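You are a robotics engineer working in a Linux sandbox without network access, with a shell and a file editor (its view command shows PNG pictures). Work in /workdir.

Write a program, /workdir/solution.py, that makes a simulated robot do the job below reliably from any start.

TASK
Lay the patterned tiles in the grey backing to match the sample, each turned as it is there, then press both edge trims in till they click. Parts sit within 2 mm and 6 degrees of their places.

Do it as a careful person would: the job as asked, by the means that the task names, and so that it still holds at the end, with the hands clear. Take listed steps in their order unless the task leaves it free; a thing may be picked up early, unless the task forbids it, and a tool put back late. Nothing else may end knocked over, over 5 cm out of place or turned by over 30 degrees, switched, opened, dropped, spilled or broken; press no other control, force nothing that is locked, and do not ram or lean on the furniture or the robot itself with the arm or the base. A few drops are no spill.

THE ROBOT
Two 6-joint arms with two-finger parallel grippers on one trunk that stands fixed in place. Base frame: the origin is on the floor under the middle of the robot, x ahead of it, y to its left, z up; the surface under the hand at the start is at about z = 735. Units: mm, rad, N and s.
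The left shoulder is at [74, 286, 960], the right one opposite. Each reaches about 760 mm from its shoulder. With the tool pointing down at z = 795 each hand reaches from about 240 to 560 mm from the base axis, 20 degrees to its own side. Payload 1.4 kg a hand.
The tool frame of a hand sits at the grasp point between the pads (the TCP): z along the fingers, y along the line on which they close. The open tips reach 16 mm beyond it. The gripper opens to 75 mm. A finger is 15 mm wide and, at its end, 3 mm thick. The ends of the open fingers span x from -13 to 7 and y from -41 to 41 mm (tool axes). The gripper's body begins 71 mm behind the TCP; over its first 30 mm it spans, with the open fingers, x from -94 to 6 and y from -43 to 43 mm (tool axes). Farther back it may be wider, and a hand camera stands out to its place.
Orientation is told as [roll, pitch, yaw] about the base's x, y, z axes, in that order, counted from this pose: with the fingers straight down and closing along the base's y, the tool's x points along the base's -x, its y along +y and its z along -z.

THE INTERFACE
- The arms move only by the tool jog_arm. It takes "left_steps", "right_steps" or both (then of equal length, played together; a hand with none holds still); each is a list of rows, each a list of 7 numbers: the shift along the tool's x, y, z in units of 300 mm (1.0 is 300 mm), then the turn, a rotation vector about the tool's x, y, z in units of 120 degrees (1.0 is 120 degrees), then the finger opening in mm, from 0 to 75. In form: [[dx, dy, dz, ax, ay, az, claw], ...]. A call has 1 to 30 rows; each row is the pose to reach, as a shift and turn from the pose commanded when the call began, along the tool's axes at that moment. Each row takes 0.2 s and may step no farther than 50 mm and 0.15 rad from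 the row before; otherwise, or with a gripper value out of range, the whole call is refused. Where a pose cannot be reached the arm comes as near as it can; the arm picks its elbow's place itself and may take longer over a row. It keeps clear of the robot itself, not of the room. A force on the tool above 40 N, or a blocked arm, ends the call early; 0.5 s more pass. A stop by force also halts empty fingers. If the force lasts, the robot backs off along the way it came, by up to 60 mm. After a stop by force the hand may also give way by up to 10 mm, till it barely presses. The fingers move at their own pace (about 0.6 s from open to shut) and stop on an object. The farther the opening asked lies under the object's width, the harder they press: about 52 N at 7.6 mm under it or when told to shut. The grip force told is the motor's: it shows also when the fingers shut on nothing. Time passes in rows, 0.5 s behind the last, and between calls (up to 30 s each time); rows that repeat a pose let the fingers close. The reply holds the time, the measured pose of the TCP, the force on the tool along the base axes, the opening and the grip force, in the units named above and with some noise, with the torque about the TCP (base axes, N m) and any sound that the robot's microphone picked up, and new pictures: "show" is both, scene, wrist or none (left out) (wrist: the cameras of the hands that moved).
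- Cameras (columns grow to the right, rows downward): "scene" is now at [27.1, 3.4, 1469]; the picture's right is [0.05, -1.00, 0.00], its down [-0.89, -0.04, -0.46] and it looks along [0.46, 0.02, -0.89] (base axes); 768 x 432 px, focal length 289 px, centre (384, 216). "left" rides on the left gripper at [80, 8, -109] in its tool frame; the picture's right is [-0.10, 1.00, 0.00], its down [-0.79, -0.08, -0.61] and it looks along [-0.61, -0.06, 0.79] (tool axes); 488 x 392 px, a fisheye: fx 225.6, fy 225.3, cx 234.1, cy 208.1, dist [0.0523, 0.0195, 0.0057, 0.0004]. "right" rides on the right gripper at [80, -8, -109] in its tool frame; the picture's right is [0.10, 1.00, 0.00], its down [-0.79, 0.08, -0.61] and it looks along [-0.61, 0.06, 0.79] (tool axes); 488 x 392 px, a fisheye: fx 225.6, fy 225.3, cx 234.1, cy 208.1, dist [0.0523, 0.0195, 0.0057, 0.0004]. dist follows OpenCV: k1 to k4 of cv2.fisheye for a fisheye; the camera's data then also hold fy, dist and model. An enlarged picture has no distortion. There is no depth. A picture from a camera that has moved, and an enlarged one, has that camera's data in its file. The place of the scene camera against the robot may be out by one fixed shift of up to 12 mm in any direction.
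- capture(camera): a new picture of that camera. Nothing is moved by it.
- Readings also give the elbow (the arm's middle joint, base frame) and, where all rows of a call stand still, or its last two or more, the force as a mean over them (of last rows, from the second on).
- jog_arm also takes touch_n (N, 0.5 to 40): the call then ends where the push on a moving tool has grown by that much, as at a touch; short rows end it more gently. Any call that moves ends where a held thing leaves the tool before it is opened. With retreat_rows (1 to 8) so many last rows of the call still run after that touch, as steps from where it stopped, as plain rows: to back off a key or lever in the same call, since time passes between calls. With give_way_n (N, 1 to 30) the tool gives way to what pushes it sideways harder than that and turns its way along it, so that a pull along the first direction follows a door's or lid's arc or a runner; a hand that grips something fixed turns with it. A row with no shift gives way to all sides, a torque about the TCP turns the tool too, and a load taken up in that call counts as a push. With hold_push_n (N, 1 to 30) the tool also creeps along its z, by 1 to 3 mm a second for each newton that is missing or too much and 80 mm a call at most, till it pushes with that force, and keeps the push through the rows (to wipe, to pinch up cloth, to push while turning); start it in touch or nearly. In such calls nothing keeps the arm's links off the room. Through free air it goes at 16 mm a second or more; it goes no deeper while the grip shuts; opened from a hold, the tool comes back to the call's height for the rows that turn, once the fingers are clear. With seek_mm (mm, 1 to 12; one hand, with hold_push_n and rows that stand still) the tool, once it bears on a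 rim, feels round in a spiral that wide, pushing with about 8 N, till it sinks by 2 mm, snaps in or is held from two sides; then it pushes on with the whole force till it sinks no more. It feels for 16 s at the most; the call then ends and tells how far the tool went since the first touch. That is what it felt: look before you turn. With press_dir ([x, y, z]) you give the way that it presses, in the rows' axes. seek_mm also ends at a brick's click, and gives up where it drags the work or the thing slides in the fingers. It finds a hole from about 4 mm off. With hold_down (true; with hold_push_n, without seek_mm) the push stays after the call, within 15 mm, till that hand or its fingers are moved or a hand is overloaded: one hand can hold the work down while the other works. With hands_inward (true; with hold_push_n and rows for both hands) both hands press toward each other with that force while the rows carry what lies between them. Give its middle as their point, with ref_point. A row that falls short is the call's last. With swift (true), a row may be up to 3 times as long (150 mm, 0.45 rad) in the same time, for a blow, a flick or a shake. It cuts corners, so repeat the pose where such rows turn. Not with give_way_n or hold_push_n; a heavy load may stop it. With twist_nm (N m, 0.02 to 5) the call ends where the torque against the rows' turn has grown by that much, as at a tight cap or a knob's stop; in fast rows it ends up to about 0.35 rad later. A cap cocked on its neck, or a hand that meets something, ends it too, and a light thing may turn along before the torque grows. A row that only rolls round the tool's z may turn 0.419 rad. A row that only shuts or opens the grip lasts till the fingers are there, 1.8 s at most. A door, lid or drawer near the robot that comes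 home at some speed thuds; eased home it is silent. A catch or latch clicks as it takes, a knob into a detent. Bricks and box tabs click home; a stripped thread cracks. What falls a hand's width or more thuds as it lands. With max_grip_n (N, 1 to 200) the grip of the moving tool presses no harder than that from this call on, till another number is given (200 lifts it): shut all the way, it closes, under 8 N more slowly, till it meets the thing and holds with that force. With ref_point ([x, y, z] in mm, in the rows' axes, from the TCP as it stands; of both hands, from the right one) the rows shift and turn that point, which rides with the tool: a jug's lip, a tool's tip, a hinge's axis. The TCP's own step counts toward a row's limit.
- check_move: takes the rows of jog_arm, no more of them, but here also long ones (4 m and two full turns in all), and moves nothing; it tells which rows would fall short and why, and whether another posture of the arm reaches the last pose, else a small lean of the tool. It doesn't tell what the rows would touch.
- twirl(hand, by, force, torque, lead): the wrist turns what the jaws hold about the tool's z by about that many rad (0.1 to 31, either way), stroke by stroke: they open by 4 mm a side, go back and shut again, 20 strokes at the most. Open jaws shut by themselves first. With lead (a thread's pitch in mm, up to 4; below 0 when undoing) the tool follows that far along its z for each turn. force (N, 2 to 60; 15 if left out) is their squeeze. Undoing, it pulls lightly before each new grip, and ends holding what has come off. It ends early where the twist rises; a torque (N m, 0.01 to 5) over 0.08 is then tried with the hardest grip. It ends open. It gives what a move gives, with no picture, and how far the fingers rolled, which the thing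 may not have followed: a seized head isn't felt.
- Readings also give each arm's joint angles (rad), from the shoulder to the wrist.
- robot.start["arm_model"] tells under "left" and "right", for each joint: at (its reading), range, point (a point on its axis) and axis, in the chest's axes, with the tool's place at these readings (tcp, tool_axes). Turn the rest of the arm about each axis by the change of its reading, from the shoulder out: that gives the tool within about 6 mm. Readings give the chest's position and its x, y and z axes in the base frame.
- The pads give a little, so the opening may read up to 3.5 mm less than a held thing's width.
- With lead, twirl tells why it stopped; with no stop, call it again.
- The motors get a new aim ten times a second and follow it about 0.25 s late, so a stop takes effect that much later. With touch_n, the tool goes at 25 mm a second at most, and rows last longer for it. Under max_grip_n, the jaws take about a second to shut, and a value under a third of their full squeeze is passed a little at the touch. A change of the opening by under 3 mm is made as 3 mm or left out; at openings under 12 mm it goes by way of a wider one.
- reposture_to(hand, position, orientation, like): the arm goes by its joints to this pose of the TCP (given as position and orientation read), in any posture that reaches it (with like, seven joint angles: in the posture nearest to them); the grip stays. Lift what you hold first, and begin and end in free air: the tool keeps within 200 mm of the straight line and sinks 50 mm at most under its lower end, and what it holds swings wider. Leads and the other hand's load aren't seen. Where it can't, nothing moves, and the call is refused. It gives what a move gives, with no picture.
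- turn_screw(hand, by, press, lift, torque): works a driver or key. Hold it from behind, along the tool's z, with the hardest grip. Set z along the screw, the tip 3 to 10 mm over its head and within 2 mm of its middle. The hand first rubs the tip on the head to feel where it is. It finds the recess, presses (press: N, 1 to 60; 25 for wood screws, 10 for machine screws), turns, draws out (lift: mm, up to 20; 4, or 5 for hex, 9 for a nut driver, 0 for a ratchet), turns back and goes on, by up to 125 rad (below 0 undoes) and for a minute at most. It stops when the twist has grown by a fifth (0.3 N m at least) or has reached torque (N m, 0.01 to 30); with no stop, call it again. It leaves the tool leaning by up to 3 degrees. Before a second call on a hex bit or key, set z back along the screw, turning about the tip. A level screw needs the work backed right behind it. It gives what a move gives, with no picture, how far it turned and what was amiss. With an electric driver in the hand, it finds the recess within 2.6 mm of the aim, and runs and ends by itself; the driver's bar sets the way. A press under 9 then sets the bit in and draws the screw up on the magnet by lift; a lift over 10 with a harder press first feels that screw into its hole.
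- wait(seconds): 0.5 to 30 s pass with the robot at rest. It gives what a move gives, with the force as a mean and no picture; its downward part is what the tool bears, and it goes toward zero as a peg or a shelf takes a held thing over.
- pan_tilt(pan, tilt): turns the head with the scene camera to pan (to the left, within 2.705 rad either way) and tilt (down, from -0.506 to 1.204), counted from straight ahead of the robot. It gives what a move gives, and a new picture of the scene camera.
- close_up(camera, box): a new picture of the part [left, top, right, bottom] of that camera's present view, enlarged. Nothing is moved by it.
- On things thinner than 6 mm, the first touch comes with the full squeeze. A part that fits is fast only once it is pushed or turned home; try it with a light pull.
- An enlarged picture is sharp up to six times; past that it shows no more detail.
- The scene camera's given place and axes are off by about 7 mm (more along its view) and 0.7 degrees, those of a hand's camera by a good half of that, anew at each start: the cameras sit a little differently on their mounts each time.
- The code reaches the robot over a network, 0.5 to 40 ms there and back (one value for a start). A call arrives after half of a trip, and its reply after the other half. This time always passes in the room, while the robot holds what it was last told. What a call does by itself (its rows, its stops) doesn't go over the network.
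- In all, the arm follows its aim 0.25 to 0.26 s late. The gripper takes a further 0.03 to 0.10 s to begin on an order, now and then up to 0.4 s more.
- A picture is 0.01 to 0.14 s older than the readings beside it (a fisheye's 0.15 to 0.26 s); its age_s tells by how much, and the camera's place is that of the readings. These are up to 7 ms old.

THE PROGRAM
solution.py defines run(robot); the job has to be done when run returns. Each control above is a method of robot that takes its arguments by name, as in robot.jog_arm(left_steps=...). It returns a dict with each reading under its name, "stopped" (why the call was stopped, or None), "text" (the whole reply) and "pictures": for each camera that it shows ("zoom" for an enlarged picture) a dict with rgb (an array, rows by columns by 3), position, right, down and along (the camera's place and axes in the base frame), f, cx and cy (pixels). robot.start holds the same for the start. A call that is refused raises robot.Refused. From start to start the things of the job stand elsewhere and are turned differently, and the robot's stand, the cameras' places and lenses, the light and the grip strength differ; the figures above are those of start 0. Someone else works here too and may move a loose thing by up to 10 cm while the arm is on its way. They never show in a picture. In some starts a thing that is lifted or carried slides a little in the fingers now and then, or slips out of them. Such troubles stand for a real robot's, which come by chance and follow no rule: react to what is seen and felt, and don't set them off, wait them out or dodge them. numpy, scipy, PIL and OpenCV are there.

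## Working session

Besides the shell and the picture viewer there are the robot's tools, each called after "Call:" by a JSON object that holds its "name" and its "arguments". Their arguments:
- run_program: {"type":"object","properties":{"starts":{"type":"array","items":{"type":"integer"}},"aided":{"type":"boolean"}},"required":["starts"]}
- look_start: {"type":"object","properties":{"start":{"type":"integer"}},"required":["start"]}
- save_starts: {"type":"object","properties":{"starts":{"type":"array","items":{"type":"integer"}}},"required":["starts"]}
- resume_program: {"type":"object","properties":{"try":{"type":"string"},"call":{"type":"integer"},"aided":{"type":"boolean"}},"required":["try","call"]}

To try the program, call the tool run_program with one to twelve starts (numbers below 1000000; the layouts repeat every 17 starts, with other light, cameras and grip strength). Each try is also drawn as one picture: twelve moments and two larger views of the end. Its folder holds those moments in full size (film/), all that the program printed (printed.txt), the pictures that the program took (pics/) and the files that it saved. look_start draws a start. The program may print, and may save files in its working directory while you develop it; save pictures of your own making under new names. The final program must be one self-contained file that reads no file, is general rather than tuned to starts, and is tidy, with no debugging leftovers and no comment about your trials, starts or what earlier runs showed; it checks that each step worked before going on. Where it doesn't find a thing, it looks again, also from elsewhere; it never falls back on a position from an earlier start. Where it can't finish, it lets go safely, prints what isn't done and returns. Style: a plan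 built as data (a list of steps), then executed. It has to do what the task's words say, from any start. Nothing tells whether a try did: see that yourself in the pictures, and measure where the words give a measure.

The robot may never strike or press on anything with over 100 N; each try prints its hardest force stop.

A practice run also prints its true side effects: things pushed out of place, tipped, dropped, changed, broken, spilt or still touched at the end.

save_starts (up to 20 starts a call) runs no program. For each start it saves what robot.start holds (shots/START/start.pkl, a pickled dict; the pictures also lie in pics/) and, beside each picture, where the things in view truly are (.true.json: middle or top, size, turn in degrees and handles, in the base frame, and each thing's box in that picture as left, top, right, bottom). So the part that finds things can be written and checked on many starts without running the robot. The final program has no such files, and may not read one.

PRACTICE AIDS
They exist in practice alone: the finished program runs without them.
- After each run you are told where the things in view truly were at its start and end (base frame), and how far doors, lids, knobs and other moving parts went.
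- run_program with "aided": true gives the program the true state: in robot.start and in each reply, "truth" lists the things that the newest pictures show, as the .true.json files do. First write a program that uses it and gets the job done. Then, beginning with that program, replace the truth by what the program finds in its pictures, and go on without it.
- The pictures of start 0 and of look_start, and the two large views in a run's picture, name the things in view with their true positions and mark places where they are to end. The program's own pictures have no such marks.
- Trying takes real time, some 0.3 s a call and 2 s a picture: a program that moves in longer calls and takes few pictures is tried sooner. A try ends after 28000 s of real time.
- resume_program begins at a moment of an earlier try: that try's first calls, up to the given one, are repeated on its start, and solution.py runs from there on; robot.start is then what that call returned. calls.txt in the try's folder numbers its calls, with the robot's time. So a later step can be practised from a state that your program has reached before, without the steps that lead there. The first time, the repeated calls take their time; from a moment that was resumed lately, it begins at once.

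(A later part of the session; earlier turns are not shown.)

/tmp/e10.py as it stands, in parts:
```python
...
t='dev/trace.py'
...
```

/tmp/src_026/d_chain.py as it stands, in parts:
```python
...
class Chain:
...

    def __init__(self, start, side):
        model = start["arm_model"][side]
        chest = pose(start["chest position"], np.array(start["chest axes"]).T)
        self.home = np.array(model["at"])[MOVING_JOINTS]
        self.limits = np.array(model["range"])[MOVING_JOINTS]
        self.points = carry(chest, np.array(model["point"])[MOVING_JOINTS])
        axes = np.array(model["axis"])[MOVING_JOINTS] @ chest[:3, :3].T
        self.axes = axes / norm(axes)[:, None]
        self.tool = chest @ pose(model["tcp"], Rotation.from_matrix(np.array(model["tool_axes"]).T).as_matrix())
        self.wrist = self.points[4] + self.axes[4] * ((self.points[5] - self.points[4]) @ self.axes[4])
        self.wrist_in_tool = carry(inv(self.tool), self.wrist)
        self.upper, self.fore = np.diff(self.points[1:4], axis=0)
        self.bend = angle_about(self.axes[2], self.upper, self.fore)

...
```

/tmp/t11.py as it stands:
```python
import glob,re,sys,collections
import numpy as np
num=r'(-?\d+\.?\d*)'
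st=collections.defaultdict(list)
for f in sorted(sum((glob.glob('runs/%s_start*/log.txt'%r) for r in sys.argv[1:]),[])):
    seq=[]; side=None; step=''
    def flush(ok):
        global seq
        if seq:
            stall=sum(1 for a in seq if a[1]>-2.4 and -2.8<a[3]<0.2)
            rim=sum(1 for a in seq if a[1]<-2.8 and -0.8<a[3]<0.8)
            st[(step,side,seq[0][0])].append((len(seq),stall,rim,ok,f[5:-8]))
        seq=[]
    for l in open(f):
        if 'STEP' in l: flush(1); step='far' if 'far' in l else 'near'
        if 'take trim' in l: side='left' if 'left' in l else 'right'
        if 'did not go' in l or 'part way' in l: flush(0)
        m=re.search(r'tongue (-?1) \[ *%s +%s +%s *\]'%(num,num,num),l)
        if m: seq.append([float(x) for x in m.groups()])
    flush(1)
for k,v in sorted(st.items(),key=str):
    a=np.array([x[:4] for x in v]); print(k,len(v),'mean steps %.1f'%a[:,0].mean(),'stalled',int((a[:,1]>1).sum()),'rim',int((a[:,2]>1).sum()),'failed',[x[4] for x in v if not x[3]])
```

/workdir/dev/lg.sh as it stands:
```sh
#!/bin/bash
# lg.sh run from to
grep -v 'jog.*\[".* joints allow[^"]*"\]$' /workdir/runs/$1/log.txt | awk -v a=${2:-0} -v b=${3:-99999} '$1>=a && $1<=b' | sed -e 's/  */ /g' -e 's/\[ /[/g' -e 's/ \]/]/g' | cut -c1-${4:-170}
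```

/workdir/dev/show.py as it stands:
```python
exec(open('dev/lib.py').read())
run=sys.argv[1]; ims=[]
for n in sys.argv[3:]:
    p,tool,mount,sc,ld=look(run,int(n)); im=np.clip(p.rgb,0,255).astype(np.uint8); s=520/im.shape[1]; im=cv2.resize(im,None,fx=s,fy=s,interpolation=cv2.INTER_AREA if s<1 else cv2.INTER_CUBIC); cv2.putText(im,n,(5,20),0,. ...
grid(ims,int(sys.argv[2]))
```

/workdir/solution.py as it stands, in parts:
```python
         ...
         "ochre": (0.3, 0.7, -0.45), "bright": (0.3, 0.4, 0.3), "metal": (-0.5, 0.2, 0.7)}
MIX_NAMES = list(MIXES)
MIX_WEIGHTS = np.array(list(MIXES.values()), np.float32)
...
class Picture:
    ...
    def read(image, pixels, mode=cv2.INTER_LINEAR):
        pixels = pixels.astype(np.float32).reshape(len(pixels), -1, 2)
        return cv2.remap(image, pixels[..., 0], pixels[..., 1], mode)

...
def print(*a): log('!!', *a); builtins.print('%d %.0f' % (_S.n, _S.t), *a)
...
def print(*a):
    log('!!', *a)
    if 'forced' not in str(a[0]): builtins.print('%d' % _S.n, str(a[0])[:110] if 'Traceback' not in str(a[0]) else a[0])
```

Call:
{"name": "run_program", "arguments": {"starts": [87,88,94,106,109,126,127,129], "aided": true}}

```text
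start 87: the program ran to its end; ended at 968 s after 724 calls; force stops 0; side effects: none; picture: runs/028_start87/film.png
truly, at the start (base frame, mm): yellow patterned tile middle [435.0, -100.0, 759.0], turned 87.0 degrees; blue patterned tile middle [345.0, 350.0, 759.0], turned -93.0 degrees; green patterned tile middle [390.0, 440.0, 759.0], turned 177.0 degrees; blue patterned tile middle [390.0, -190.0, 759.0], turned -177.0 degrees; yellow patterned tile middle [435.0, 350.0, 759.0], turned -90.0 degrees; blue patterned tile middle [345.0, -100.0, 759.0], turned 3.0 degrees; yellow patterned tile middle [480.0, -190.0, 759.0], turned -93.0 degrees; green patterned tile middle [525.0, -100.0, 759.0], turned -180.0 degrees; yellow patterned tile middle [525.0, 350.0, 759.0], turned 93.0 degrees; blue patterned tile middle [480.0, 440.0, 759.0], turned 90.0 degrees; aluminium edge trim middle [252.0, -24.0, 757.0], turned -91.0 degrees; aluminium edge trim middle [548.0, 76.0, 757.0], turned -94.0 degrees; grey tile backing middle [415.0, 125.0, 758.0], turned -90.0 degrees; orange work t-shirt middle [410.0, -504.0, 776.0], its own corners (two of the hem, then the upper outer ends) [[274.0, -460.0, 737.0], [410.0, -486.0, 736.0], [324.0, -581.0, 738.0], [340.0, -425.0, 736.0]], the middle of its top edge [549.0, -513.0, 744.0], 13% lying open; tiling kit board middle [515.0, 125.0, 745.0], turned -90.0 degrees; finished border sample middle [710.0, 125.0, 830.0], turned -90.0 degrees
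truly, at the end (base frame, mm): yellow patterned tile middle [388.0, 71.0, 769.0], turned 90.0 degrees; blue patterned tile middle [442.0, 71.0, 769.0], turned 0.0 degrees; green patterned tile middle [442.0, 125.0, 769.0], turned -90.0 degrees; blue patterned tile middle [388.0, 17.0, 769.0], turned 180.0 degrees; yellow patterned tile middle [389.0, 179.0, 769.0], turned 180.0 degrees; blue patterned tile middle [442.0, 179.0, 769.0], turned -90.0 degrees; yellow patterned tile middle [442.0, 17.0, 769.0], turned -90.0 degrees; green patterned tile middle [388.0, 125.0, 769.0], turned 90.0 degrees; yellow patterned tile middle [442.0, 233.0, 769.0], turned 0.0 degrees; blue patterned tile middle [388.0, 233.0, 769.0], turned 90.0 degrees; aluminium edge trim middle [351.0, 125.0, 769.0], turned -90.0 degrees; aluminium edge trim middle [479.0, 125.0, 769.0], turned -90.0 degrees; orange work t-shirt middle [410.0, -504.0, 776.0], its own corners (two of the hem, then the upper outer ends) [[274.0, -460.0, 737.0], [410.0, -486.0, 736.0], [324.0, -581.0, 738.0], [340.0, -425.0, 736.0]], the middle of its top edge [549.0, -513.0, 744.0], 13% lying open; grey tile backing middle [415.0, 125.0, 758.0], turned -90.0 degrees
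420 press the near trim into its slot: the trim is not standing
572 press the far trim into its slot: the left arm stopped in row 6 (left hand): the held thing left the tool; the
628 press the far trim into its slot: the trim is not standing
724 The tiles are laid and both trims have clicked home.

start 88: the program ran to its end; ended at 975 s after 741 calls; force stops 0; side effects: none; picture: runs/028_start88/film.png
truly, at the start (base frame, mm): yellow patterned tile middle [485.0, -100.0, 759.0], turned 87.0 degrees; blue patterned tile middle [395.0, 350.0, 759.0], turned -93.0 degrees; green patterned tile middle [440.0, 440.0, 759.0], turned 177.0 degrees; blue patterned tile middle [440.0, -190.0, 759.0], turned -177.0 degrees; yellow patterned tile middle [485.0, 350.0, 759.0], turned -90.0 degrees; blue patterned tile middle [395.0, -100.0, 759.0], turned 3.0 degrees; yellow patterned tile middle [530.0, -190.0, 759.0], turned -93.0 degrees; green patterned tile middle [575.0, -100.0, 759.0], turned -180.0 degrees; yellow patterned tile middle [575.0, 350.0, 759.0], turned 93.0 degrees; blue patterned tile middle [530.0, 440.0, 759.0], turned 90.0 degrees; aluminium edge trim middle [595.0, 125.0, 757.0], turned -90.0 degrees; aluminium edge trim middle [659.0, 100.0, 757.0], turned -89.0 degrees; orange work t-shirt middle [460.0, -504.0, 776.0], its own corners (two of the hem, then the upper outer ends) [[324.0, -460.0, 737.0], [460.0, -486.0, 736.0], [374.0, -581.0, 738.0], [390.0, -425.0, 736.0]], the middle of its top edge [599.0, -513.0, 744.0], 13% lying open; grey tile backing middle [465.0, 125.0, 758.0], turned -90.0 degrees; tiling kit board middle [565.0, 125.0, 745.0], turned -90.0 degrees
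truly, at the end (base frame, mm): yellow patterned tile middle [438.0, 71.0, 769.0], turned 90.0 degrees; blue patterned tile middle [492.0, 179.0, 769.0], turned -90.0 degrees; green patterned tile middle [438.0, 125.0, 769.0], turned 90.0 degrees; blue patterned tile middle [438.0, 17.0, 769.0], turned 180.0 degrees; yellow patterned tile middle [492.0, 233.0, 769.0], turned 0.0 degrees; blue patterned tile middle [492.0, 71.0, 769.0], turned 0.0 degrees; yellow patterned tile middle [492.0, 17.0, 769.0], turned -90.0 degrees; green patterned tile middle [492.0, 125.0, 769.0], turned -90.0 degrees; yellow patterned tile middle [439.0, 179.0, 769.0], turned 180.0 degrees; blue patterned tile middle [439.0, 233.0, 769.0], turned 90.0 degrees; aluminium edge trim middle [401.0, 125.0, 769.0], turned -90.0 degrees; aluminium edge trim middle [529.0, 125.0, 769.0], turned -90.0 degrees; orange work t-shirt middle [460.0, -504.0, 776.0], its own corners (two of the hem, then the upper outer ends) [[324.0, -460.0, 737.0], [460.0, -486.0, 736.0], [374.0, -581.0, 738.0], [390.0, -425.0, 736.0]], the middle of its top edge [599.0, -513.0, 744.0], 13% lying open; grey tile backing middle [465.0, 125.0, 758.0], turned -90.0 degrees
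249 lay the tile in row 2, column 3: the green tile is not where it was
444 press the near trim into its slot: the trim is not standing
563 press the far trim into its slot: the trim is not standing
575 press the far trim into its slot: something holds the left hand back
583 press the far trim into its slot: something holds the left hand back
590 press the far trim into its slot: something holds the left hand back
602 press the far trim into its slot: something holds the left hand back
616 press the far trim into its slot: something holds the left hand back
629 press the far trim into its slot: something holds the left hand back
741 The tiles are laid and both trims have clicked home.

start 94: the program ran to its end; ended at 786 s after 594 calls; force stops 0; side effects: none; picture: runs/028_start94/film.png
truly, at the start (base frame, mm): yellow patterned tile middle [385.0, -100.0, 759.0], turned 87.0 degrees; blue patterned tile middle [295.0, 350.0, 759.0], turned -93.0 degrees; green patterned tile middle [340.0, 440.0, 759.0], turned 177.0 degrees; blue patterned tile middle [340.0, -190.0, 759.0], turned -177.0 degrees; yellow patterned tile middle [385.0, 350.0, 759.0], turned -90.0 degrees; blue patterned tile middle [295.0, -100.0, 759.0], turned 3.0 degrees; yellow patterned tile middle [430.0, -190.0, 759.0], turned -93.0 degrees; green patterned tile middle [475.0, -100.0, 759.0], turned -180.0 degrees; yellow patterned tile middle [475.0, 350.0, 759.0], turned 93.0 degrees; blue patterned tile middle [430.0, 440.0, 759.0], turned 90.0 degrees; aluminium edge trim middle [495.0, 125.0, 757.0], turned -90.0 degrees; aluminium edge trim middle [540.0, 125.0, 757.0], turned -90.0 degrees; grey tile backing middle [365.0, 125.0, 758.0], turned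 -90.0 degrees; tiling kit board middle [465.0, 125.0, 745.0], turned -90.0 degrees; finished border sample middle [660.0, 125.0, 830.0], turned -90.0 degrees; orange work t-shirt middle [360.0, -504.0, 776.0], its own corners (two of the hem, then the upper outer ends) [[224.0, -460.0, 737.0], [360.0, -486.0, 736.0], [274.0, -581.0, 738.0], [290.0, -425.0, 736.0]], the middle of its top edge [499.0, -513.0, 744.0], 13% lying open
truly, at the end (base frame, mm): yellow patterned tile middle [339.0, 71.0, 769.0], turned 90.0 degrees; blue patterned tile middle [392.0, 71.0, 769.0], turned 0.0 degrees; green patterned tile middle [392.0, 125.0, 769.0], turned -90.0 degrees; blue patterned tile middle [338.0, 17.0, 769.0], turned -179.0 degrees; yellow patterned tile middle [392.0, 233.0, 769.0], turned 0.0 degrees; blue patterned tile middle [392.0, 179.0, 769.0], turned -90.0 degrees; yellow patterned tile middle [392.0, 17.0, 769.0], turned -90.0 degrees; green patterned tile middle [338.0, 125.0, 769.0], turned 90.0 degrees; yellow patterned tile middle [338.0, 179.0, 769.0], turned -180.0 degrees; blue patterned tile middle [338.0, 233.0, 769.0], turned 90.0 degrees; aluminium edge trim middle [301.0, 125.0, 769.0], turned -90.0 degrees; aluminium edge trim middle [429.0, 125.0, 769.0], turned -90.0 degrees; orange work t-shirt middle [360.0, -504.0, 776.0], its own corners (two of the hem, then the upper outer ends) [[224.0, -460.0, 737.0], [360.0, -486.0, 736.0], [274.0, -581.0, 738.0], [290.0, -425.0, 736.0]], the middle of its top edge [499.0, -513.0, 744.0], 13% lying open; grey tile backing middle [365.0, 125.0, 758.0], turned -90.0 degrees
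393 press the near trim into its slot: the trim is not standing
594 The tiles are laid and both trims have clicked home.

start 106: the program ran to its end; ended at 1038 s after 732 calls; force stops 0; side effects: none; picture: runs/028_start106/film.png
truly, at the start (base frame, mm): yellow patterned tile middle [435.0, -200.0, 759.0], turned 87.0 degrees; blue patterned tile middle [345.0, 250.0, 759.0], turned -93.0 degrees; green patterned tile middle [390.0, 340.0, 759.0], turned 177.0 degrees; blue patterned tile middle [390.0, -290.0, 759.0], turned -177.0 degrees; yellow patterned tile middle [435.0, 250.0, 759.0], turned -90.0 degrees; blue patterned tile middle [345.0, -200.0, 759.0], turned 3.0 degrees; yellow patterned tile middle [480.0, -290.0, 759.0], turned -93.0 degrees; green patterned tile middle [525.0, -200.0, 759.0], turned -180.0 degrees; yellow patterned tile middle [525.0, 250.0, 759.0], turned 93.0 degrees; blue patterned tile middle [480.0, 340.0, 759.0], turned 90.0 degrees; aluminium edge trim middle [545.0, 25.0, 757.0], turned -90.0 degrees; aluminium edge trim middle [608.0, -144.0, 757.0], turned -92.0 degrees; grey tile backing middle [415.0, 25.0, 758.0], turned -90.0 degrees; tiling kit board middle [515.0, 25.0, 745.0], turned -90.0 degrees
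truly, at the end (base frame, mm): yellow patterned tile middle [442.0, -83.0, 769.0], turned -90.0 degrees; blue patterned tile middle [388.0, 133.0, 769.0], turned 90.0 degrees; green patterned tile middle [442.0, 25.0, 769.0], turned -90.0 degrees; blue patterned tile middle [442.0, -29.0, 769.0], turned 0.0 degrees; yellow patterned tile middle [442.0, 133.0, 769.0], turned 0.0 degrees; blue patterned tile middle [389.0, -84.0, 769.0], turned 180.0 degrees; yellow patterned tile middle [389.0, -29.0, 769.0], turned 90.0 degrees; green patterned tile middle [388.0, 25.0, 769.0], turned 90.0 degrees; yellow patterned tile middle [388.0, 79.0, 769.0], turned -180.0 degrees; blue patterned tile middle [442.0, 79.0, 769.0], turned -90.0 degrees; aluminium edge trim middle [351.0, 25.0, 769.0], turned -90.0 degrees; aluminium edge trim middle [479.0, 25.0, 769.0], turned -90.0 degrees; orange work t-shirt middle [410.0, -604.0, 776.0], its own corners (two of the hem, then the upper outer ends) [[274.0, -560.0, 737.0], [410.0, -586.0, 736.0], [324.0, -681.0, 738.0], [340.0, -525.0, 736.0]], the middle of its top edge [549.0, -613.0, 744.0], 13% lying open
146 lay the tile in row 2, column 2: the right arm stopped in row 20 (right hand): the held thing left the tool; t
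453 press the near trim into its slot: the trim is not standing
594 press the far trim into its slot: the trim is not standing
632 press the far trim into its slot: the backing is not to be seen from here
732 The tiles are laid and both trims have clicked home.

start 109: the program ran to its end; ended at 1084 s after 785 calls; force stops 0; side effects: none; picture: runs/028_start109/film.png
truly, at the start (base frame, mm): yellow patterned tile middle [435.0, -250.0, 759.0], turned 87.0 degrees; blue patterned tile middle [345.0, 200.0, 759.0], turned -93.0 degrees; green patterned tile middle [390.0, 290.0, 759.0], turned 177.0 degrees; blue patterned tile middle [390.0, -340.0, 759.0], turned -177.0 degrees; yellow patterned tile middle [435.0, 200.0, 759.0], turned -90.0 degrees; blue patterned tile middle [345.0, -250.0, 759.0], turned 3.0 degrees; yellow patterned tile middle [480.0, -340.0, 759.0], turned -93.0 degrees; green patterned tile middle [525.0, -250.0, 759.0], turned -180.0 degrees; yellow patterned tile middle [525.0, 200.0, 759.0], turned 93.0 degrees; blue patterned tile middle [480.0, 290.0, 759.0], turned 90.0 degrees; aluminium edge trim middle [545.0, -25.0, 757.0], turned -90.0 degrees; aluminium edge trim middle [590.0, -25.0, 757.0], turned -90.0 degrees; grey tile backing middle [415.0, -25.0, 758.0], turned -90.0 degrees; tiling kit board middle [515.0, -25.0, 745.0], turned -90.0 degrees
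truly, at the end (base frame, mm): yellow patterned tile middle [377.0, -82.0, 769.0], turned 95.0 degrees; blue patterned tile middle [422.0, 29.0, 769.0], turned -85.0 degrees; green patterned tile middle [373.0, -28.0, 769.0], turned 95.0 degrees; blue patterned tile middle [382.0, -136.0, 769.0], turned -174.0 degrees; yellow patterned tile middle [368.0, 25.0, 769.0], turned -175.0 degrees; blue patterned tile middle [431.0, -77.0, 769.0], turned 5.0 degrees; yellow patterned tile middle [436.0, -131.0, 769.0], turned -85.0 degrees; green patterned tile middle [427.0, -24.0, 769.0], turned -85.0 degrees; yellow patterned tile middle [417.0, 83.0, 769.0], turned 5.0 degrees; blue patterned tile middle [363.0, 79.0, 769.0], turned 95.0 degrees; aluminium edge trim middle [336.0, -32.0, 769.0], turned -85.0 degrees; aluminium edge trim middle [463.0, -21.0, 769.0], turned -85.0 degrees; orange work t-shirt middle [410.0, -654.0, 776.0], its own corners (two of the hem, then the upper outer ends) [[274.0, -610.0, 737.0], [410.0, -636.0, 736.0], [324.0, -731.0, 738.0], [340.0, -575.0, 736.0]], the middle of its top edge [549.0, -663.0, 744.0], 13% lying open
454 press the near trim into its slot: the trim is not standing
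579 press the far trim into its slot: the trim is not standing
592 press the far trim into its slot: the right arm stopped in row 5 (right hand): the held thing left the tool; t
631 press the far trim into its slot: the trim is not standing
785 The tiles are laid and both trims have clicked home.

start 126: the program ran to its end; ended at 1021 s after 699 calls; force stops 0; side effects: none; picture: runs/028_start126/film.png
truly, at the start (base frame, mm): yellow patterned tile middle [435.0, -250.0, 759.0], turned 87.0 degrees; blue patterned tile middle [345.0, 200.0, 759.0], turned -93.0 degrees; green patterned tile middle [390.0, 290.0, 759.0], turned 177.0 degrees; blue patterned tile middle [390.0, -340.0, 759.0], turned -177.0 degrees; yellow patterned tile middle [435.0, 200.0, 759.0], turned -90.0 degrees; blue patterned tile middle [345.0, -250.0, 759.0], turned 3.0 degrees; yellow patterned tile middle [480.0, -340.0, 759.0], turned -93.0 degrees; green patterned tile middle [525.0, -250.0, 759.0], turned -180.0 degrees; yellow patterned tile middle [525.0, 200.0, 759.0], turned 93.0 degrees; blue patterned tile middle [480.0, 290.0, 759.0], turned 90.0 degrees; aluminium edge trim middle [545.0, -25.0, 757.0], turned -90.0 degrees; aluminium edge trim middle [590.0, -25.0, 757.0], turned -90.0 degrees; grey tile backing middle [415.0, -25.0, 758.0], turned -90.0 degrees; tiling kit board middle [515.0, -25.0, 745.0], turned -90.0 degrees; orange work t-shirt middle [410.0, -654.0, 776.0], its own corners (two of the hem, then the upper outer ends) [[274.0, -610.0, 737.0], [410.0, -636.0, 736.0], [324.0, -731.0, 738.0], [340.0, -575.0, 736.0]], the middle of its top edge [549.0, -663.0, 744.0], 13% lying open
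truly, at the end (base frame, mm): yellow patterned tile middle [372.0, -84.0, 769.0], turned 97.0 degrees; blue patterned tile middle [352.0, 76.0, 769.0], turned 97.0 degrees; green patterned tile middle [366.0, -30.0, 769.0], turned 97.0 degrees; blue patterned tile middle [379.0, -138.0, 769.0], turned -172.0 degrees; yellow patterned tile middle [359.0, 23.0, 769.0], turned -173.0 degrees; blue patterned tile middle [426.0, -77.0, 769.0], turned 7.0 degrees; yellow patterned tile middle [432.0, -130.0, 769.0], turned -83.0 degrees; green patterned tile middle [420.0, -24.0, 769.0], turned -83.0 degrees; yellow patterned tile middle [406.0, 83.0, 769.0], turned 7.0 degrees; blue patterned tile middle [413.0, 30.0, 769.0], turned -83.0 degrees; aluminium edge trim middle [329.0, -35.0, 769.0], turned -83.0 degrees; aluminium edge trim middle [456.0, -19.0, 769.0], turned -83.0 degrees; orange work t-shirt middle [410.0, -654.0, 776.0], its own corners (two of the hem, then the upper outer ends) [[274.0, -610.0, 737.0], [410.0, -636.0, 736.0], [324.0, -731.0, 738.0], [340.0, -575.0, 736.0]], the middle of its top edge [549.0, -663.0, 744.0], 13% lying open
470 press the near trim into its slot: the backing is not to be seen from here
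485 press the near trim into its slot: the trim is not standing
608 press the far trim into its slot: the trim is not standing
699 The tiles are laid and both trims have clicked home.

start 127: the program ran to its end; ended at 977 s after 678 calls; force stops 0; side effects: none; picture: runs/028_start127/film.png
truly, at the start (base frame, mm): yellow patterned tile middle [385.0, -200.0, 759.0], turned 87.0 degrees; blue patterned tile middle [295.0, 250.0, 759.0], turned -93.0 degrees; green patterned tile middle [340.0, 340.0, 759.0], turned 177.0 degrees; blue patterned tile middle [340.0, -290.0, 759.0], turned -177.0 degrees; yellow patterned tile middle [385.0, 250.0, 759.0], turned -90.0 degrees; blue patterned tile middle [295.0, -200.0, 759.0], turned 3.0 degrees; yellow patterned tile middle [430.0, -290.0, 759.0], turned -93.0 degrees; green patterned tile middle [475.0, -200.0, 759.0], turned -180.0 degrees; yellow patterned tile middle [475.0, 250.0, 759.0], turned 93.0 degrees; blue patterned tile middle [430.0, 340.0, 759.0], turned 90.0 degrees; aluminium edge trim middle [495.0, 25.0, 757.0], turned -90.0 degrees; aluminium edge trim middle [540.0, 25.0, 757.0], turned -90.0 degrees; grey tile backing middle [365.0, 25.0, 758.0], turned -90.0 degrees; tiling kit board middle [465.0, 25.0, 745.0], turned -90.0 degrees; orange work t-shirt middle [360.0, -604.0, 776.0], its own corners (two of the hem, then the upper outer ends) [[224.0, -560.0, 737.0], [360.0, -586.0, 736.0], [274.0, -681.0, 738.0], [290.0, -525.0, 736.0]], the middle of its top edge [499.0, -613.0, 744.0], 13% lying open; finished border sample middle [660.0, 25.0, 830.0], turned -90.0 degrees
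truly, at the end (base frame, mm): yellow patterned tile middle [339.0, -29.0, 769.0], turned 90.0 degrees; blue patterned tile middle [338.0, 133.0, 769.0], turned 90.0 degrees; green patterned tile middle [392.0, 25.0, 769.0], turned -90.0 degrees; blue patterned tile middle [338.0, -83.0, 769.0], turned 180.0 degrees; yellow patterned tile middle [392.0, 133.0, 769.0], turned 0.0 degrees; blue patterned tile middle [392.0, -29.0, 769.0], turned 0.0 degrees; yellow patterned tile middle [392.0, -83.0, 769.0], turned -90.0 degrees; green patterned tile middle [339.0, 25.0, 769.0], turned 90.0 degrees; yellow patterned tile middle [338.0, 79.0, 769.0], turned -180.0 degrees; blue patterned tile middle [392.0, 79.0, 769.0], turned -90.0 degrees; aluminium edge trim middle [301.0, 25.0, 769.0], turned -90.0 degrees; aluminium edge trim middle [429.0, 25.0, 769.0], turned -90.0 degrees; orange work t-shirt middle [360.0, -604.0, 776.0], its own corners (two of the hem, then the upper outer ends) [[224.0, -560.0, 737.0], [360.0, -586.0, 736.0], [274.0, -681.0, 738.0], [290.0, -525.0, 736.0]], the middle of its top edge [499.0, -613.0, 744.0], 13% lying open
387 press the near trim into its slot: the trim is not standing
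523 press the far trim into its slot: the trim is not standing
678 The tiles are laid and both trims have clicked home.

start 129: the program ran to its end; ended at 858 s after 621 calls; force stops 0; side effects: none; picture: runs/028_start129/film.png
truly, at the start (base frame, mm): yellow patterned tile middle [335.0, -100.0, 759.0], turned 87.0 degrees; blue patterned tile middle [245.0, 350.0, 759.0], turned -93.0 degrees; green patterned tile middle [290.0, 440.0, 759.0], turned 177.0 degrees; blue patterned tile middle [290.0, -190.0, 759.0], turned -177.0 degrees; yellow patterned tile middle [335.0, 350.0, 759.0], turned -90.0 degrees; blue patterned tile middle [245.0, -100.0, 759.0], turned 3.0 degrees; yellow patterned tile middle [380.0, -190.0, 759.0], turned -93.0 degrees; green patterned tile middle [425.0, -100.0, 759.0], turned -180.0 degrees; yellow patterned tile middle [425.0, 350.0, 759.0], turned 93.0 degrees; blue patterned tile middle [380.0, 440.0, 759.0], turned 90.0 degrees; aluminium edge trim middle [445.0, 125.0, 757.0], turned -90.0 degrees; aluminium edge trim middle [490.0, 125.0, 757.0], turned -90.0 degrees; grey tile backing middle [315.0, 125.0, 758.0], turned -90.0 degrees; tiling kit board middle [415.0, 125.0, 745.0], turned -90.0 degrees; finished border sample middle [610.0, 125.0, 830.0], turned -90.0 degrees
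truly, at the end (base frame, mm): yellow patterned tile middle [289.0, 72.0, 769.0], turned 90.0 degrees; blue patterned tile middle [289.0, 233.0, 769.0], turned 90.0 degrees; green patterned tile middle [342.0, 125.0, 769.0], turned -90.0 degrees; blue patterned tile middle [289.0, 17.0, 769.0], turned -180.0 degrees; yellow patterned tile middle [343.0, 233.0, 769.0], turned 0.0 degrees; blue patterned tile middle [342.0, 71.0, 769.0], turned 0.0 degrees; yellow patterned tile middle [342.0, 17.0, 769.0], turned -90.0 degrees; green patterned tile middle [288.0, 125.0, 769.0], turned 90.0 degrees; yellow patterned tile middle [288.0, 180.0, 769.0], turned -180.0 degrees; blue patterned tile middle [342.0, 179.0, 769.0], turned -90.0 degrees; aluminium edge trim middle [251.0, 125.0, 769.0], turned -90.0 degrees; aluminium edge trim middle [379.0, 125.0, 769.0], turned -90.0 degrees; orange work t-shirt middle [310.0, -504.0, 776.0], its own corners (two of the hem, then the upper outer ends) [[174.0, -460.0, 737.0], [310.0, -486.0, 736.0], [224.0, -581.0, 738.0], [240.0, -425.0, 736.0]], the middle of its top edge [449.0, -513.0, 744.0], 13% lying open; grey tile backing middle [315.0, 125.0, 758.0], turned -90.0 degrees; tiling kit board middle [415.0, 125.0, 745.0], turned -90.0 degrees
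386 press the near trim into its slot: the trim is not standing
525 press the far trim into its slot: the trim is not where it was
543 press the far trim into its slot: the trim is not standing
621 The tiles are laid and both trims have clicked home.
```

```bash
cd /workdir; python3 /tmp/t11.py 028; dev/lg.sh 028_start88 560 660 140 | grep -v -e "kit [01]" -e "  trim [01]" -e recover | head -48
```

```text
('far', 'left', 1.0) 5 mean steps 7.4 stalled 0 rim 0 failed []
('far', 'right', 1.0) 3 mean steps 6.7 stalled 0 rim 0 failed []
('near', 'left', -1.0) 4 mean steps 7.5 stalled 0 rim 0 failed []
('near', 'right', -1.0) 3 mean steps 6.0 stalled 0 rim 0 failed []
('near', 'right', 1.0) 1 mean steps 6.0 stalled 0 rim 0 failed []
 560 707 spot [203.2 -16.1 3. -0.1] [200.2 -16.1 3. -0.6]
 560 707 trim 0.75 [-3. 0. 0. 0. 0. -0.5]
 562 710 close
 563 712 !! press the far trim into its slot: the trim is not standing
 566 716 take trim stray lying [200. -16. -7.] left head -1 lean [-20. 19.8] off 59
 568 718 spot [200.2 -16.1 -7. -0.6] [204.2 -17.1 -7. -0.1]
 568 718 trim 0.75 [4. -1. 0. 0. 0. 0.5]
 573 724 spot [204.2 -17.1 -7. -0.1] [204.2 -17.1 -7. -0.1]
 573 724 trim 0.75 [0. 0. 0. 0. 0. 0.]
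 574 726 jog left F [-5.6 2. 7.6] gap 31.3 []
 575 728 jog left F [-9.8 2. 12.8] gap 31.1 []
 575 728 !! press the far trim into its slot: something holds the left hand back
 576 729 jog left F [-6.2 2.7 5.1] gap 31.3 []
 577 730 jog left F [-6.5 1.2 5.1] gap 31.3 []
 578 732 take trim stray lying [204. -17. -7.] left head -0 lean [-18.5 28.7] off 59
 581 736 spot [204.2 -17.1 -7. -0.1] [205.2 -17.6 -7. -0.1]
 581 736 trim 0.75 [1. -0.5 0. 0. 0. 0.]
 582 738 jog left F [-6.5 2.1 5.] gap 31.1 []
 583 740 jog left F [-9.2 5. 9.9] gap 30.9 []
 583 740 !! press the far trim into its slot: something holds the left hand back
 586 744 take trim stray lying [205. -18. -7.] left head -0 lean [-18.5 28.7] off 39
 588 746 spot [205.2 -17.6 -7. -0.1] [205.2 -17.6 -7. -0.1]
 588 746 trim 0.75 [0. 0. 0. 0. 0. 0.]
 589 748 jog left F [-5.2 1.9 4.4] gap 31.1 []
 590 750 jog left F [-9.3 4.3 9.8] gap 30.9 []
 590 750 !! press the far trim into its slot: something holds the left hand back
 593 754 take trim stray lying [205. -18. -7.] left head -0 lean [-21.9 19.6] off 39
 595 756 spot [205.2 -17.6 -7. -0.1] [205.2 -17.6 -7. -0.1]
 595 756 trim 0.75 [0. 0. 0. 0. 0. 0.]
 600 761 spot [205.2 -17.6 -7. -0.1] [203.7 -18.6 -7. -0.6]
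 600 761 trim 0.75 [-1.5 -1. 0. 0. 0. -0.5]
 601 762 jog left F [-3.1 0.4 9.9] gap 30.8 []
 602 764 jog left F [-10. 1.2 13.2] gap 30.8 []
 602 764 !! press the far trim into its slot: something holds the left hand back
 603 766 jog left F [-9.4 2.4 7.7] gap 30.8 []
 604 767 jog left F [-6. 1.8 8.1] gap 30.8 []
 605 769 take trim stray lying [204. -19. -7.] left head -1 lean [-20. 19.8] off 59
 608 772 spot [203.7 -18.6 -7. -0.6] [205.7 -18.1 -7. -0.1]
 608 772 trim 0.75 [2. 0.5 0. 0. 0. 0.5]
 612 777 jog left F [-5.2 1.8 4.5] gap 30.4 []
 614 778 spot [205.7 -18.1 -7. -0.1] [204.7 -17.6 -7. -0.1]
 614 778 trim 0.75 [-1. 0.5 0. 0. 0. 0.]
 615 780 jog left F [-8.4 2.2 12.6] gap 30.3 []
 616 782 jog left F [-13.4 3.7 15.3] gap 30.1 []
 616 782 !! press the far trim into its slot: something holds the left hand back
 617 783 jog left F [-4.9 1.4 9.3] gap 30.4 []
 618 784 jog left F [-4.4 1.3 9.8] gap 30.4 []
 619 787 take trim stray lying [205. -18. -7.] left head -0 lean [-26.9 0.] off 64
```

```bash
cd /workdir; python3 dev/show.py 028_start88 2 573 614; dev/lg.sh 028_start88 619 660 140 | grep -v -e "kit [01]" -e "  trim [01]" -e recover | head -24; grep "TRUTH" runs/028_start88/log.txt | tail -8
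```

```text
 619 787 take trim stray lying [205. -18. -7.] left head -0 lean [-26.9 0.] off 64
 622 790 spot [204.7 -17.6 -7. -0.1] [204.2 -18.6 -7. -0.1]
 622 790 trim 0.75 [-0.5 -1. 0. 0. 0. 0.]
 626 794 spot [204.2 -18.6 -7. -0.1] [202.6 -21.1 -7. -0.6]
 626 794 trim 0.75 [-1.5 -2.5 0. 0. 0. -0.5]
 629 798 !! press the far trim into its slot: something holds the left hand back
 632 803 take trim stray lying [203. -21. -7.] left head -1 lean [-18.3 28.8] off 59
 634 806 spot [202.6 -21.1 -7. -0.6] [205.1 -19.7 -7. -0.1]
 634 806 trim 0.75 [2.5 1.5 0. 0. 0. 0.5]
 637 809 spot [205.1 -19.7 -7. -0.1] [204.1 -15.2 -7. -0.1]
 637 809 trim 0.75 [-1. 4.5 0. 0. 0. 0.]
 640 813 jog left F [-6.5 1.1 5.2] gap 30.8 []
 640 813 close
 641 815 jog left F [-4.1 0.4 6.5] gap 4.4 []
 641 815 TRUTH aluminium edge trim [683. 103. 759.] -91.0 149
 641 815 TRUTH finished border sample [768. 124. 830.] -91.0 0
 642 817 TRUTH aluminium edge trim [675. 104. 762.] -91.0 152
 642 817 held gap 4.4 F [6.1 -0.7 -1.7]
 642 817 hand over 1 tongue
 642 817 meeting [-50. -50. 65. -14.4 -53.7 -27.6] [0. 65.7 -4.6 -20. 0.]
 656 844 grip right 0 19.7 F [1.2 0.1 0.1]
 657 846 grip left 45 44.5 F [-0.9 -0.5 -0.7]
 659 855 handed right flanks 19.7
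 659 855 hand over -1 flanks
 380   465       TRUTH blue patterned tile [438. 233. 769.] 90.0 0
 409   496       TRUTH yellow patterned tile [492. 233. 769.] 0.0 0
 528   662       TRUTH aluminium edge trim [401. 125. 769.] -90.0 0
 545   688       TRUTH aluminium edge trim [670. 104. 752.] -91.0 90
 641   815       TRUTH aluminium edge trim [683. 103. 759.] -91.0 149
 641   815       TRUTH finished border sample [768. 124. 830.] -91.0 0
 642   817       TRUTH aluminium edge trim [675. 104. 762.] -91.0 152
 727   950       TRUTH aluminium edge trim [529. 125. 771.] -90.0 1
```

View /tmp/m.png

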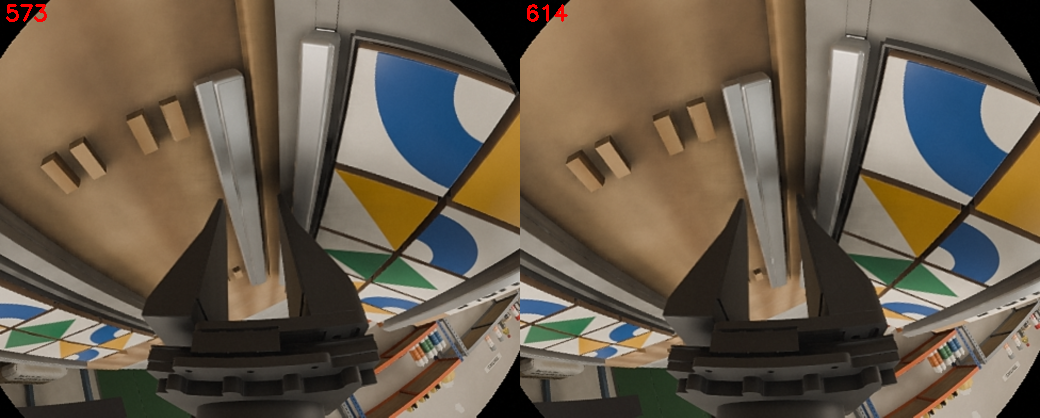

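```bash
cd /workdir; dev/build.sh; cat > /tmp/unused.py <<'E'
import ast,collections,re
src=open('solution.py').read(); t=ast.parse(src)
loads=collections.Counter()
for n in ast.walk(t):
    if isinstance(n,ast.Name) and isinstance(n.ctx,ast.Load): loads[n.id]+=1
    if isinstance(n,ast.Attribute) and isinstance(n.ctx,ast.Load): loads['.'+n.attr]+=1
for n in t.body:
    names=[]
    if isinstance(n,(ast.FunctionDef,ast.ClassDef)): names=[n.name]
    if isinstance(n,ast.Assign): names=[x.id for tg in n.targets for x in ast.walk(tg) if isinstance(x,ast.Name)]
    if isinstance(n,(ast.Import,ast.ImportFrom)): names=[a.asname or a.name for a in n.names]
    for k in names:
        if not loads[k]: print('unused global',k)
    if isinstance(n,ast.ClassDef):
        for m in n.body:
            if isinstance(m,ast.FunctionDef) and not loads['.'+m.name] and m.name!='__init__': print('unused method',n.name,m.name)
stores={n.attr for n in ast.walk(t) if isinstance(n,ast.Attribute) and isinstance(n.ctx,ast.Store)}
print('unread attrs',[a for a in stores if not loads['.'+a]])
calls=collections.defaultdict(list)
for n in ast.walk(t):
    if isinstance(n,ast.Call): calls[getattr(n.func,'id',getattr(n.func,'attr',None))].append(n)
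for f in ast.walk(t):
    if isinstance(f,ast.FunctionDef):
        l={n.id for n in ast.walk(f) if isinstance(n,ast.Name) and isinstance(n.ctx,ast.Load)}
        s={n.id for n in ast.walk(f) if isinstance(n,ast.Name) and isinstance(n.ctx,ast.Store)}|{a.arg for a in f.args.args}
        u=[x for x in s-l if x not in('_','self')]
        if u: print('unused local',f.name,u)
        args=[a.arg for a in f.args.args if a.arg!='self']; nd=len(f.args.defaults)
        for i,a in enumerate(args):
            if i>=len(args)-nd and calls[f.name]:
                given=[len(c.args)>i or any(k.arg==a for k in c.keywords) or any(isinstance(x,ast.Starred) for x in c.args) for c in calls[f.name]]
                if not any(given): print('default never overridden',f.name,a)
                if all(given): print('default never used',f.name,a)
        for a in f.args.kwonlyargs:
            if not any(k.arg==a.arg for c in calls[f.name] for k in c.keywords): print('kw never given',f.name,a.arg)
for k in re.findall(r'"(\w+)": \(',src[src.index('MIXES = '):src.index('MIX_NAMES')]): 
    if src.count('"%s"'%k)<2: print('mix',k)
L=src.split('\n'); print('long',[(i+1,len(l)) for i,l in enumerate(L) if len(l)>120].__len__(), 'max',max(map(len,L)))
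E
python3 /tmp/unused.py; cat src/a_geometry.py src/d_chain.py
```

```text
2038 solution.py
unused global run
unread attrs []
default never overridden outline z
default never overridden read_face free
default never used fit_backing free
default never used search_tiles free
default never used stands_out free
default never used search_trims free
default never used hand yaw
default never used hand pitch
default never used view yaw
default never overridden bear rest
unused local tile_move ['row']
default never used shove most_lead
long 20 max 136
"""Lay patterned tiles in a backing as the sample shows, then press in two edge trims.

Every position that matters is measured with the hand cameras, by fitting the
edges of known shapes.  The kit frame sits in the middle of the backing's floor:
x points at the sample, y runs along the rows and z is up.  Units: mm, rad, N.
"""
import itertools
from collections import Counter, namedtuple
from dataclasses import dataclass
from functools import cached_property

import cv2
import numpy as np
from scipy.optimize import linear_sum_assignment
from scipy.sparse.csgraph import dijkstra
from scipy.spatial.transform import Rotation

# ---------------------------------------------------------------- geometry

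X, Y, Z = np.eye(3)
DOWN = np.diag([-1.0, 1.0, -1.0])
DEG = np.pi / 180
QUARTER = np.pi / 2


def turn(vector):
    return cv2.Rodrigues(np.array(vector, float))[0]


def rotvec(rotation):
    return Rotation.from_matrix(rotation).as_rotvec()


def pose(position=(0, 0, 0), rotation=None):
    result = np.eye(4)
    result[:3, 3] = position
    if rotation is not None:
        result[:3, :3] = rotation
    return result


def flat(x, y, z, yaw=0.0):
    return pose((x, y, z), turn(Z * yaw))


def twist(step):
    """The pose of a 6-vector: shift first, rotation vector second."""
    return pose(step[:3], turn(step[3:]))


def untwist(frame):
    return np.r_[frame[:3, 3], rotvec(frame[:3, :3])]


def inv(frame):
    return pose(-frame[:3, :3].T @ frame[:3, 3], frame[:3, :3].T)


def carry(frame, points):
    return np.asarray(points, float) @ frame[:3, :3].T + frame[:3, 3]


def raised(frame, height):
    return pose(Z * height) @ frame


def spun(frame, quarters):
    return frame @ flat(0, 0, 0, quarters * QUARTER)


def heading(frame):
    return np.arctan2(frame[1, 0], frame[0, 0])


def tilt(frame):
    return np.arccos(np.clip(frame[2, 2], -1, 1))


def levelled(frame):
    return flat(*frame[:3, 3], heading(frame))


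def wrap(angle, period=2 * np.pi):
    return (angle + period / 2) % period - period / 2


def between(a, b, share):
    """The pose part way along the straight, evenly turning path from a to b."""
    spin = rotvec(a[:3, :3].T @ b[:3, :3])
    return pose(a[:3, 3] + share * (b[:3, 3] - a[:3, 3]), a[:3, :3] @ turn(share * spin))


def box(x, y, z):
    """Points on the edges of a box that is given by three (low, high) ranges."""
    return np.array(list(itertools.product(np.linspace(*x, 3), np.linspace(*y, 3), z)))


def lattice(*spans):
    """The points of a grid about the origin that is given by (half width, step) for each axis."""
    return np.array(list(itertools.product(*(np.arange(-half, half + 1e-6, step) for half, step in spans))))


def norm(vectors):
    return np.linalg.norm(vectors, axis=-1)


# ---------------------------------------------------------------- kinematics

MOVING_JOINTS = [0, 1, 3, 4, 5, 6]
LEAST_BEND = 0.42


def angle_about(axis, a, b):
    return np.arctan2(axis @ np.cross(a, b), a @ b - (a @ axis) * (b @ axis))


class Chain:
    """One arm's joints: a swivel, three parallel hinges, and two wrist axes that meet."""

    def __init__(self, start, side):
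        model = start["arm_model"][side]
        chest = pose(start["chest position"], np.array(start["chest axes"]).T)
        self.home = np.array(model["at"])[MOVING_JOINTS]
        self.limits = np.array(model["range"])[MOVING_JOINTS]
        self.points = carry(chest, np.array(model["point"])[MOVING_JOINTS])
        axes = np.array(model["axis"])[MOVING_JOINTS] @ chest[:3, :3].T
        self.axes = axes / norm(axes)[:, None]
        self.tool = chest @ pose(model["tcp"], Rotation.from_matrix(np.array(model["tool_axes"]).T).as_matrix())
        self.wrist = self.points[4] + self.axes[4] * ((self.points[5] - self.points[4]) @ self.axes[4])
        self.wrist_in_tool = carry(inv(self.tool), self.wrist)
        self.upper, self.fore = np.diff(self.points[1:4], axis=0)
        self.bend = angle_about(self.axes[2], self.upper, self.fore)

    def forward(self, angles):
        """The tool's pose, and its Jacobian: shift and turn along the base axes per joint."""
        frame, points, axes = np.eye(4), [], []
        for point, axis, change in zip(self.points, self.axes, angles - self.home):
            points.append(carry(frame, point))
            axes.append(frame[:3, :3] @ axis)
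            rotation = turn(axis * change)
            frame = frame @ pose(point - rotation @ point, rotation)
        frame = frame @ self.tool
        return frame, np.r_[np.cross(axes, frame[:3, 3] - points).T, np.transpose(axes)]

    def inverse(self, frame):
        """The joint angles for a tool pose; the arm comes out straight if the pose is too far."""
        swivel_axis, hinge, _, _, yaw_axis, roll_axis = self.axes
        foot, shoulder, _, knuckle = self.points[:4]
        wrist = carry(frame, self.wrist_in_tool) - foot
        swivel = angle_about(swivel_axis, self.wrist - foot, wrist)
        back = turn(-swivel * swivel_axis)
        spin = back @ frame[:3, :3] @ self.tool[:3, :3].T
        pointing = spin @ roll_axis
        sense = np.sign(hinge @ np.cross(yaw_axis, roll_axis))
        yaw = sense * (np.arcsin(np.clip(hinge @ pointing, -1, 1)) - np.arcsin(hinge @ roll_axis))
        yawed = turn(yaw * yaw_axis)
        pitch = angle_about(hinge, yawed @ roll_axis, pointing)
        pitched = turn(pitch * hinge)
        roll = angle_about(roll_axis, yaw_axis, (pitched @ yawed).T @ spin @ yaw_axis)
        reach = foot + back @ wrist - pitched @ (self.wrist - knuckle) - shoulder
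        a, b = norm(self.upper), norm(self.fore)
        elbow = np.arccos(np.clip((reach @ reach - a * a - b * b) / (2 * a * b), -1, 1)) - self.bend
        lift = angle_about(hinge, self.upper + turn(elbow * hinge) @ self.fore, reach)
        angles = self.home + (swivel, lift, elbow, pitch - lift - elbow, yaw, roll)
        middle = self.limits.mean(axis=1)
        return middle + wrap(angles - middle)

    def room(self, angles):
        """How far (rad) the joints keep from their limits and from a straight elbow."""
        bend = self.bend + angles[2] - self.home[2]
        return min((angles - self.limits[:, 0]).min(), (self.limits[:, 1] - angles).min(), (bend - LEAST_BEND) / 2)
```

```bash
cd /workdir; awk 'length>120 {print FILENAME":"FNR": "$0}' src/*.py
```

```text
src/c_vision.py:77:         slope = [np.einsum("snc,nc->sn", self.read(image, pixels), MIX_WEIGHTS[edges.mix]) for image in self.soft_slopes]
src/c_vision.py:79:         agreement = seen * (slope[0] * normal[:, 0] + slope[1] * normal[:, 1]) / np.sqrt(slope[0] ** 2 + slope[1] ** 2 + 4)
src/e_arm.py:12: HAND_CORNERS = np.r_[box((-7, 7), (-23, 23), (TIP,)), box((-80, 7), (-63, 63), (-64,)), box((60, 88), (-25, 25), (-152,))]
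src/e_arm.py:87:         start = picture.best_shift(inv(self.mount), edges, lattice((10, 1), (10, 1), (17.5, 2.5)) @ facing, picture.whole)
src/f_find.py:8: TILE_PATTERN = {kind: chosen(edges, np.abs(edges.points).max(axis=1) < TILE_HALF - 2) for kind, edges in TILE_FINE.items()}
src/f_find.py:40:             score = contrast @ contrast / (contrast @ contrast + 2 * (colour.var(axis=0) + white.var(axis=0)).sum() + 1e-3)
src/f_find.py:119:         slides, prior = lattice(*((8 * (1 - share), 1) for share in across)), belief(5 - 4.7 * across, 0.02 + 0.3 * across)
src/f_find.py:135:         for score, place in view.search(TILE_ROUGH[kind], np.arange(0, 360, 6) * DEG, 0.25, 20, least_seen=0.6, most=20):
src/f_find.py:137:             if fit.support > 0.75 and fit.count > 0.45 * len(TILE_FINE[kind].mix) and shows(picture, kind, fit.frame, 0.55):
src/f_find.py:217:     grey = (level > np.where(marks[:, 2] == 0, 0.8, 0.4)) & np.all(shade @ TINTS.T < np.outer(level, GREY_TINTS), axis=1)
src/g_scene.py:70:         return slot if self.on_backing(frame) and abs(local[0, 3]) > 53 and parallel and slot not in self.slotted else None
src/g_scene.py:86:         points += [lattice((1.5, 3), (132, 3), (0, 1)) + X * x for slot, x in enumerate(SLOTS) if slot not in self.slotted]
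src/g_scene.py:305:         return (self.effort(side, self.scene.kit @ beside(slot, place) @ grip, (12,)) + min(self.entry_costs(side, groove, grip))
src/g_scene.py:340:         """Where a held trim is rolled to offer a face to the other hand, the trim with that face up, and the grip on it."""
src/h_job.py:260:     """The next aim for the tongue's near corner: down, but mostly sideways while the tongue rests on the slot's edge."""
src/h_job.py:291:         lines.append((z_a + z_b - (x_a + x_b) / 2, frame @ pose((min(x_a, x_b) - 4.5, y, 1)), frame @ pose((1.2 - TILE_HALF, y, 1))))
src/h_job.py:460:                     if fit.support > 0.7 and shows(picture, kind, seat, 0.4) and np.abs(corner_misses(fit.frame, seat)).max() < 2:
src/h_job.py:533:         """Get a trim by its head, level in the fingers.  One that is not held so is stood on the tiles and taken anew."""
src/h_job.py:674:             self.set_down(min(places, key=lambda place: np.isinf(self.planner.effort(load.arm.side, place @ inv(load.in_hand)))))
src/i_plan.py:49:     print("Not done: " + "; ".join(step.title for step in undone) if undone else "The tiles are laid and both trims have clicked home.")
```

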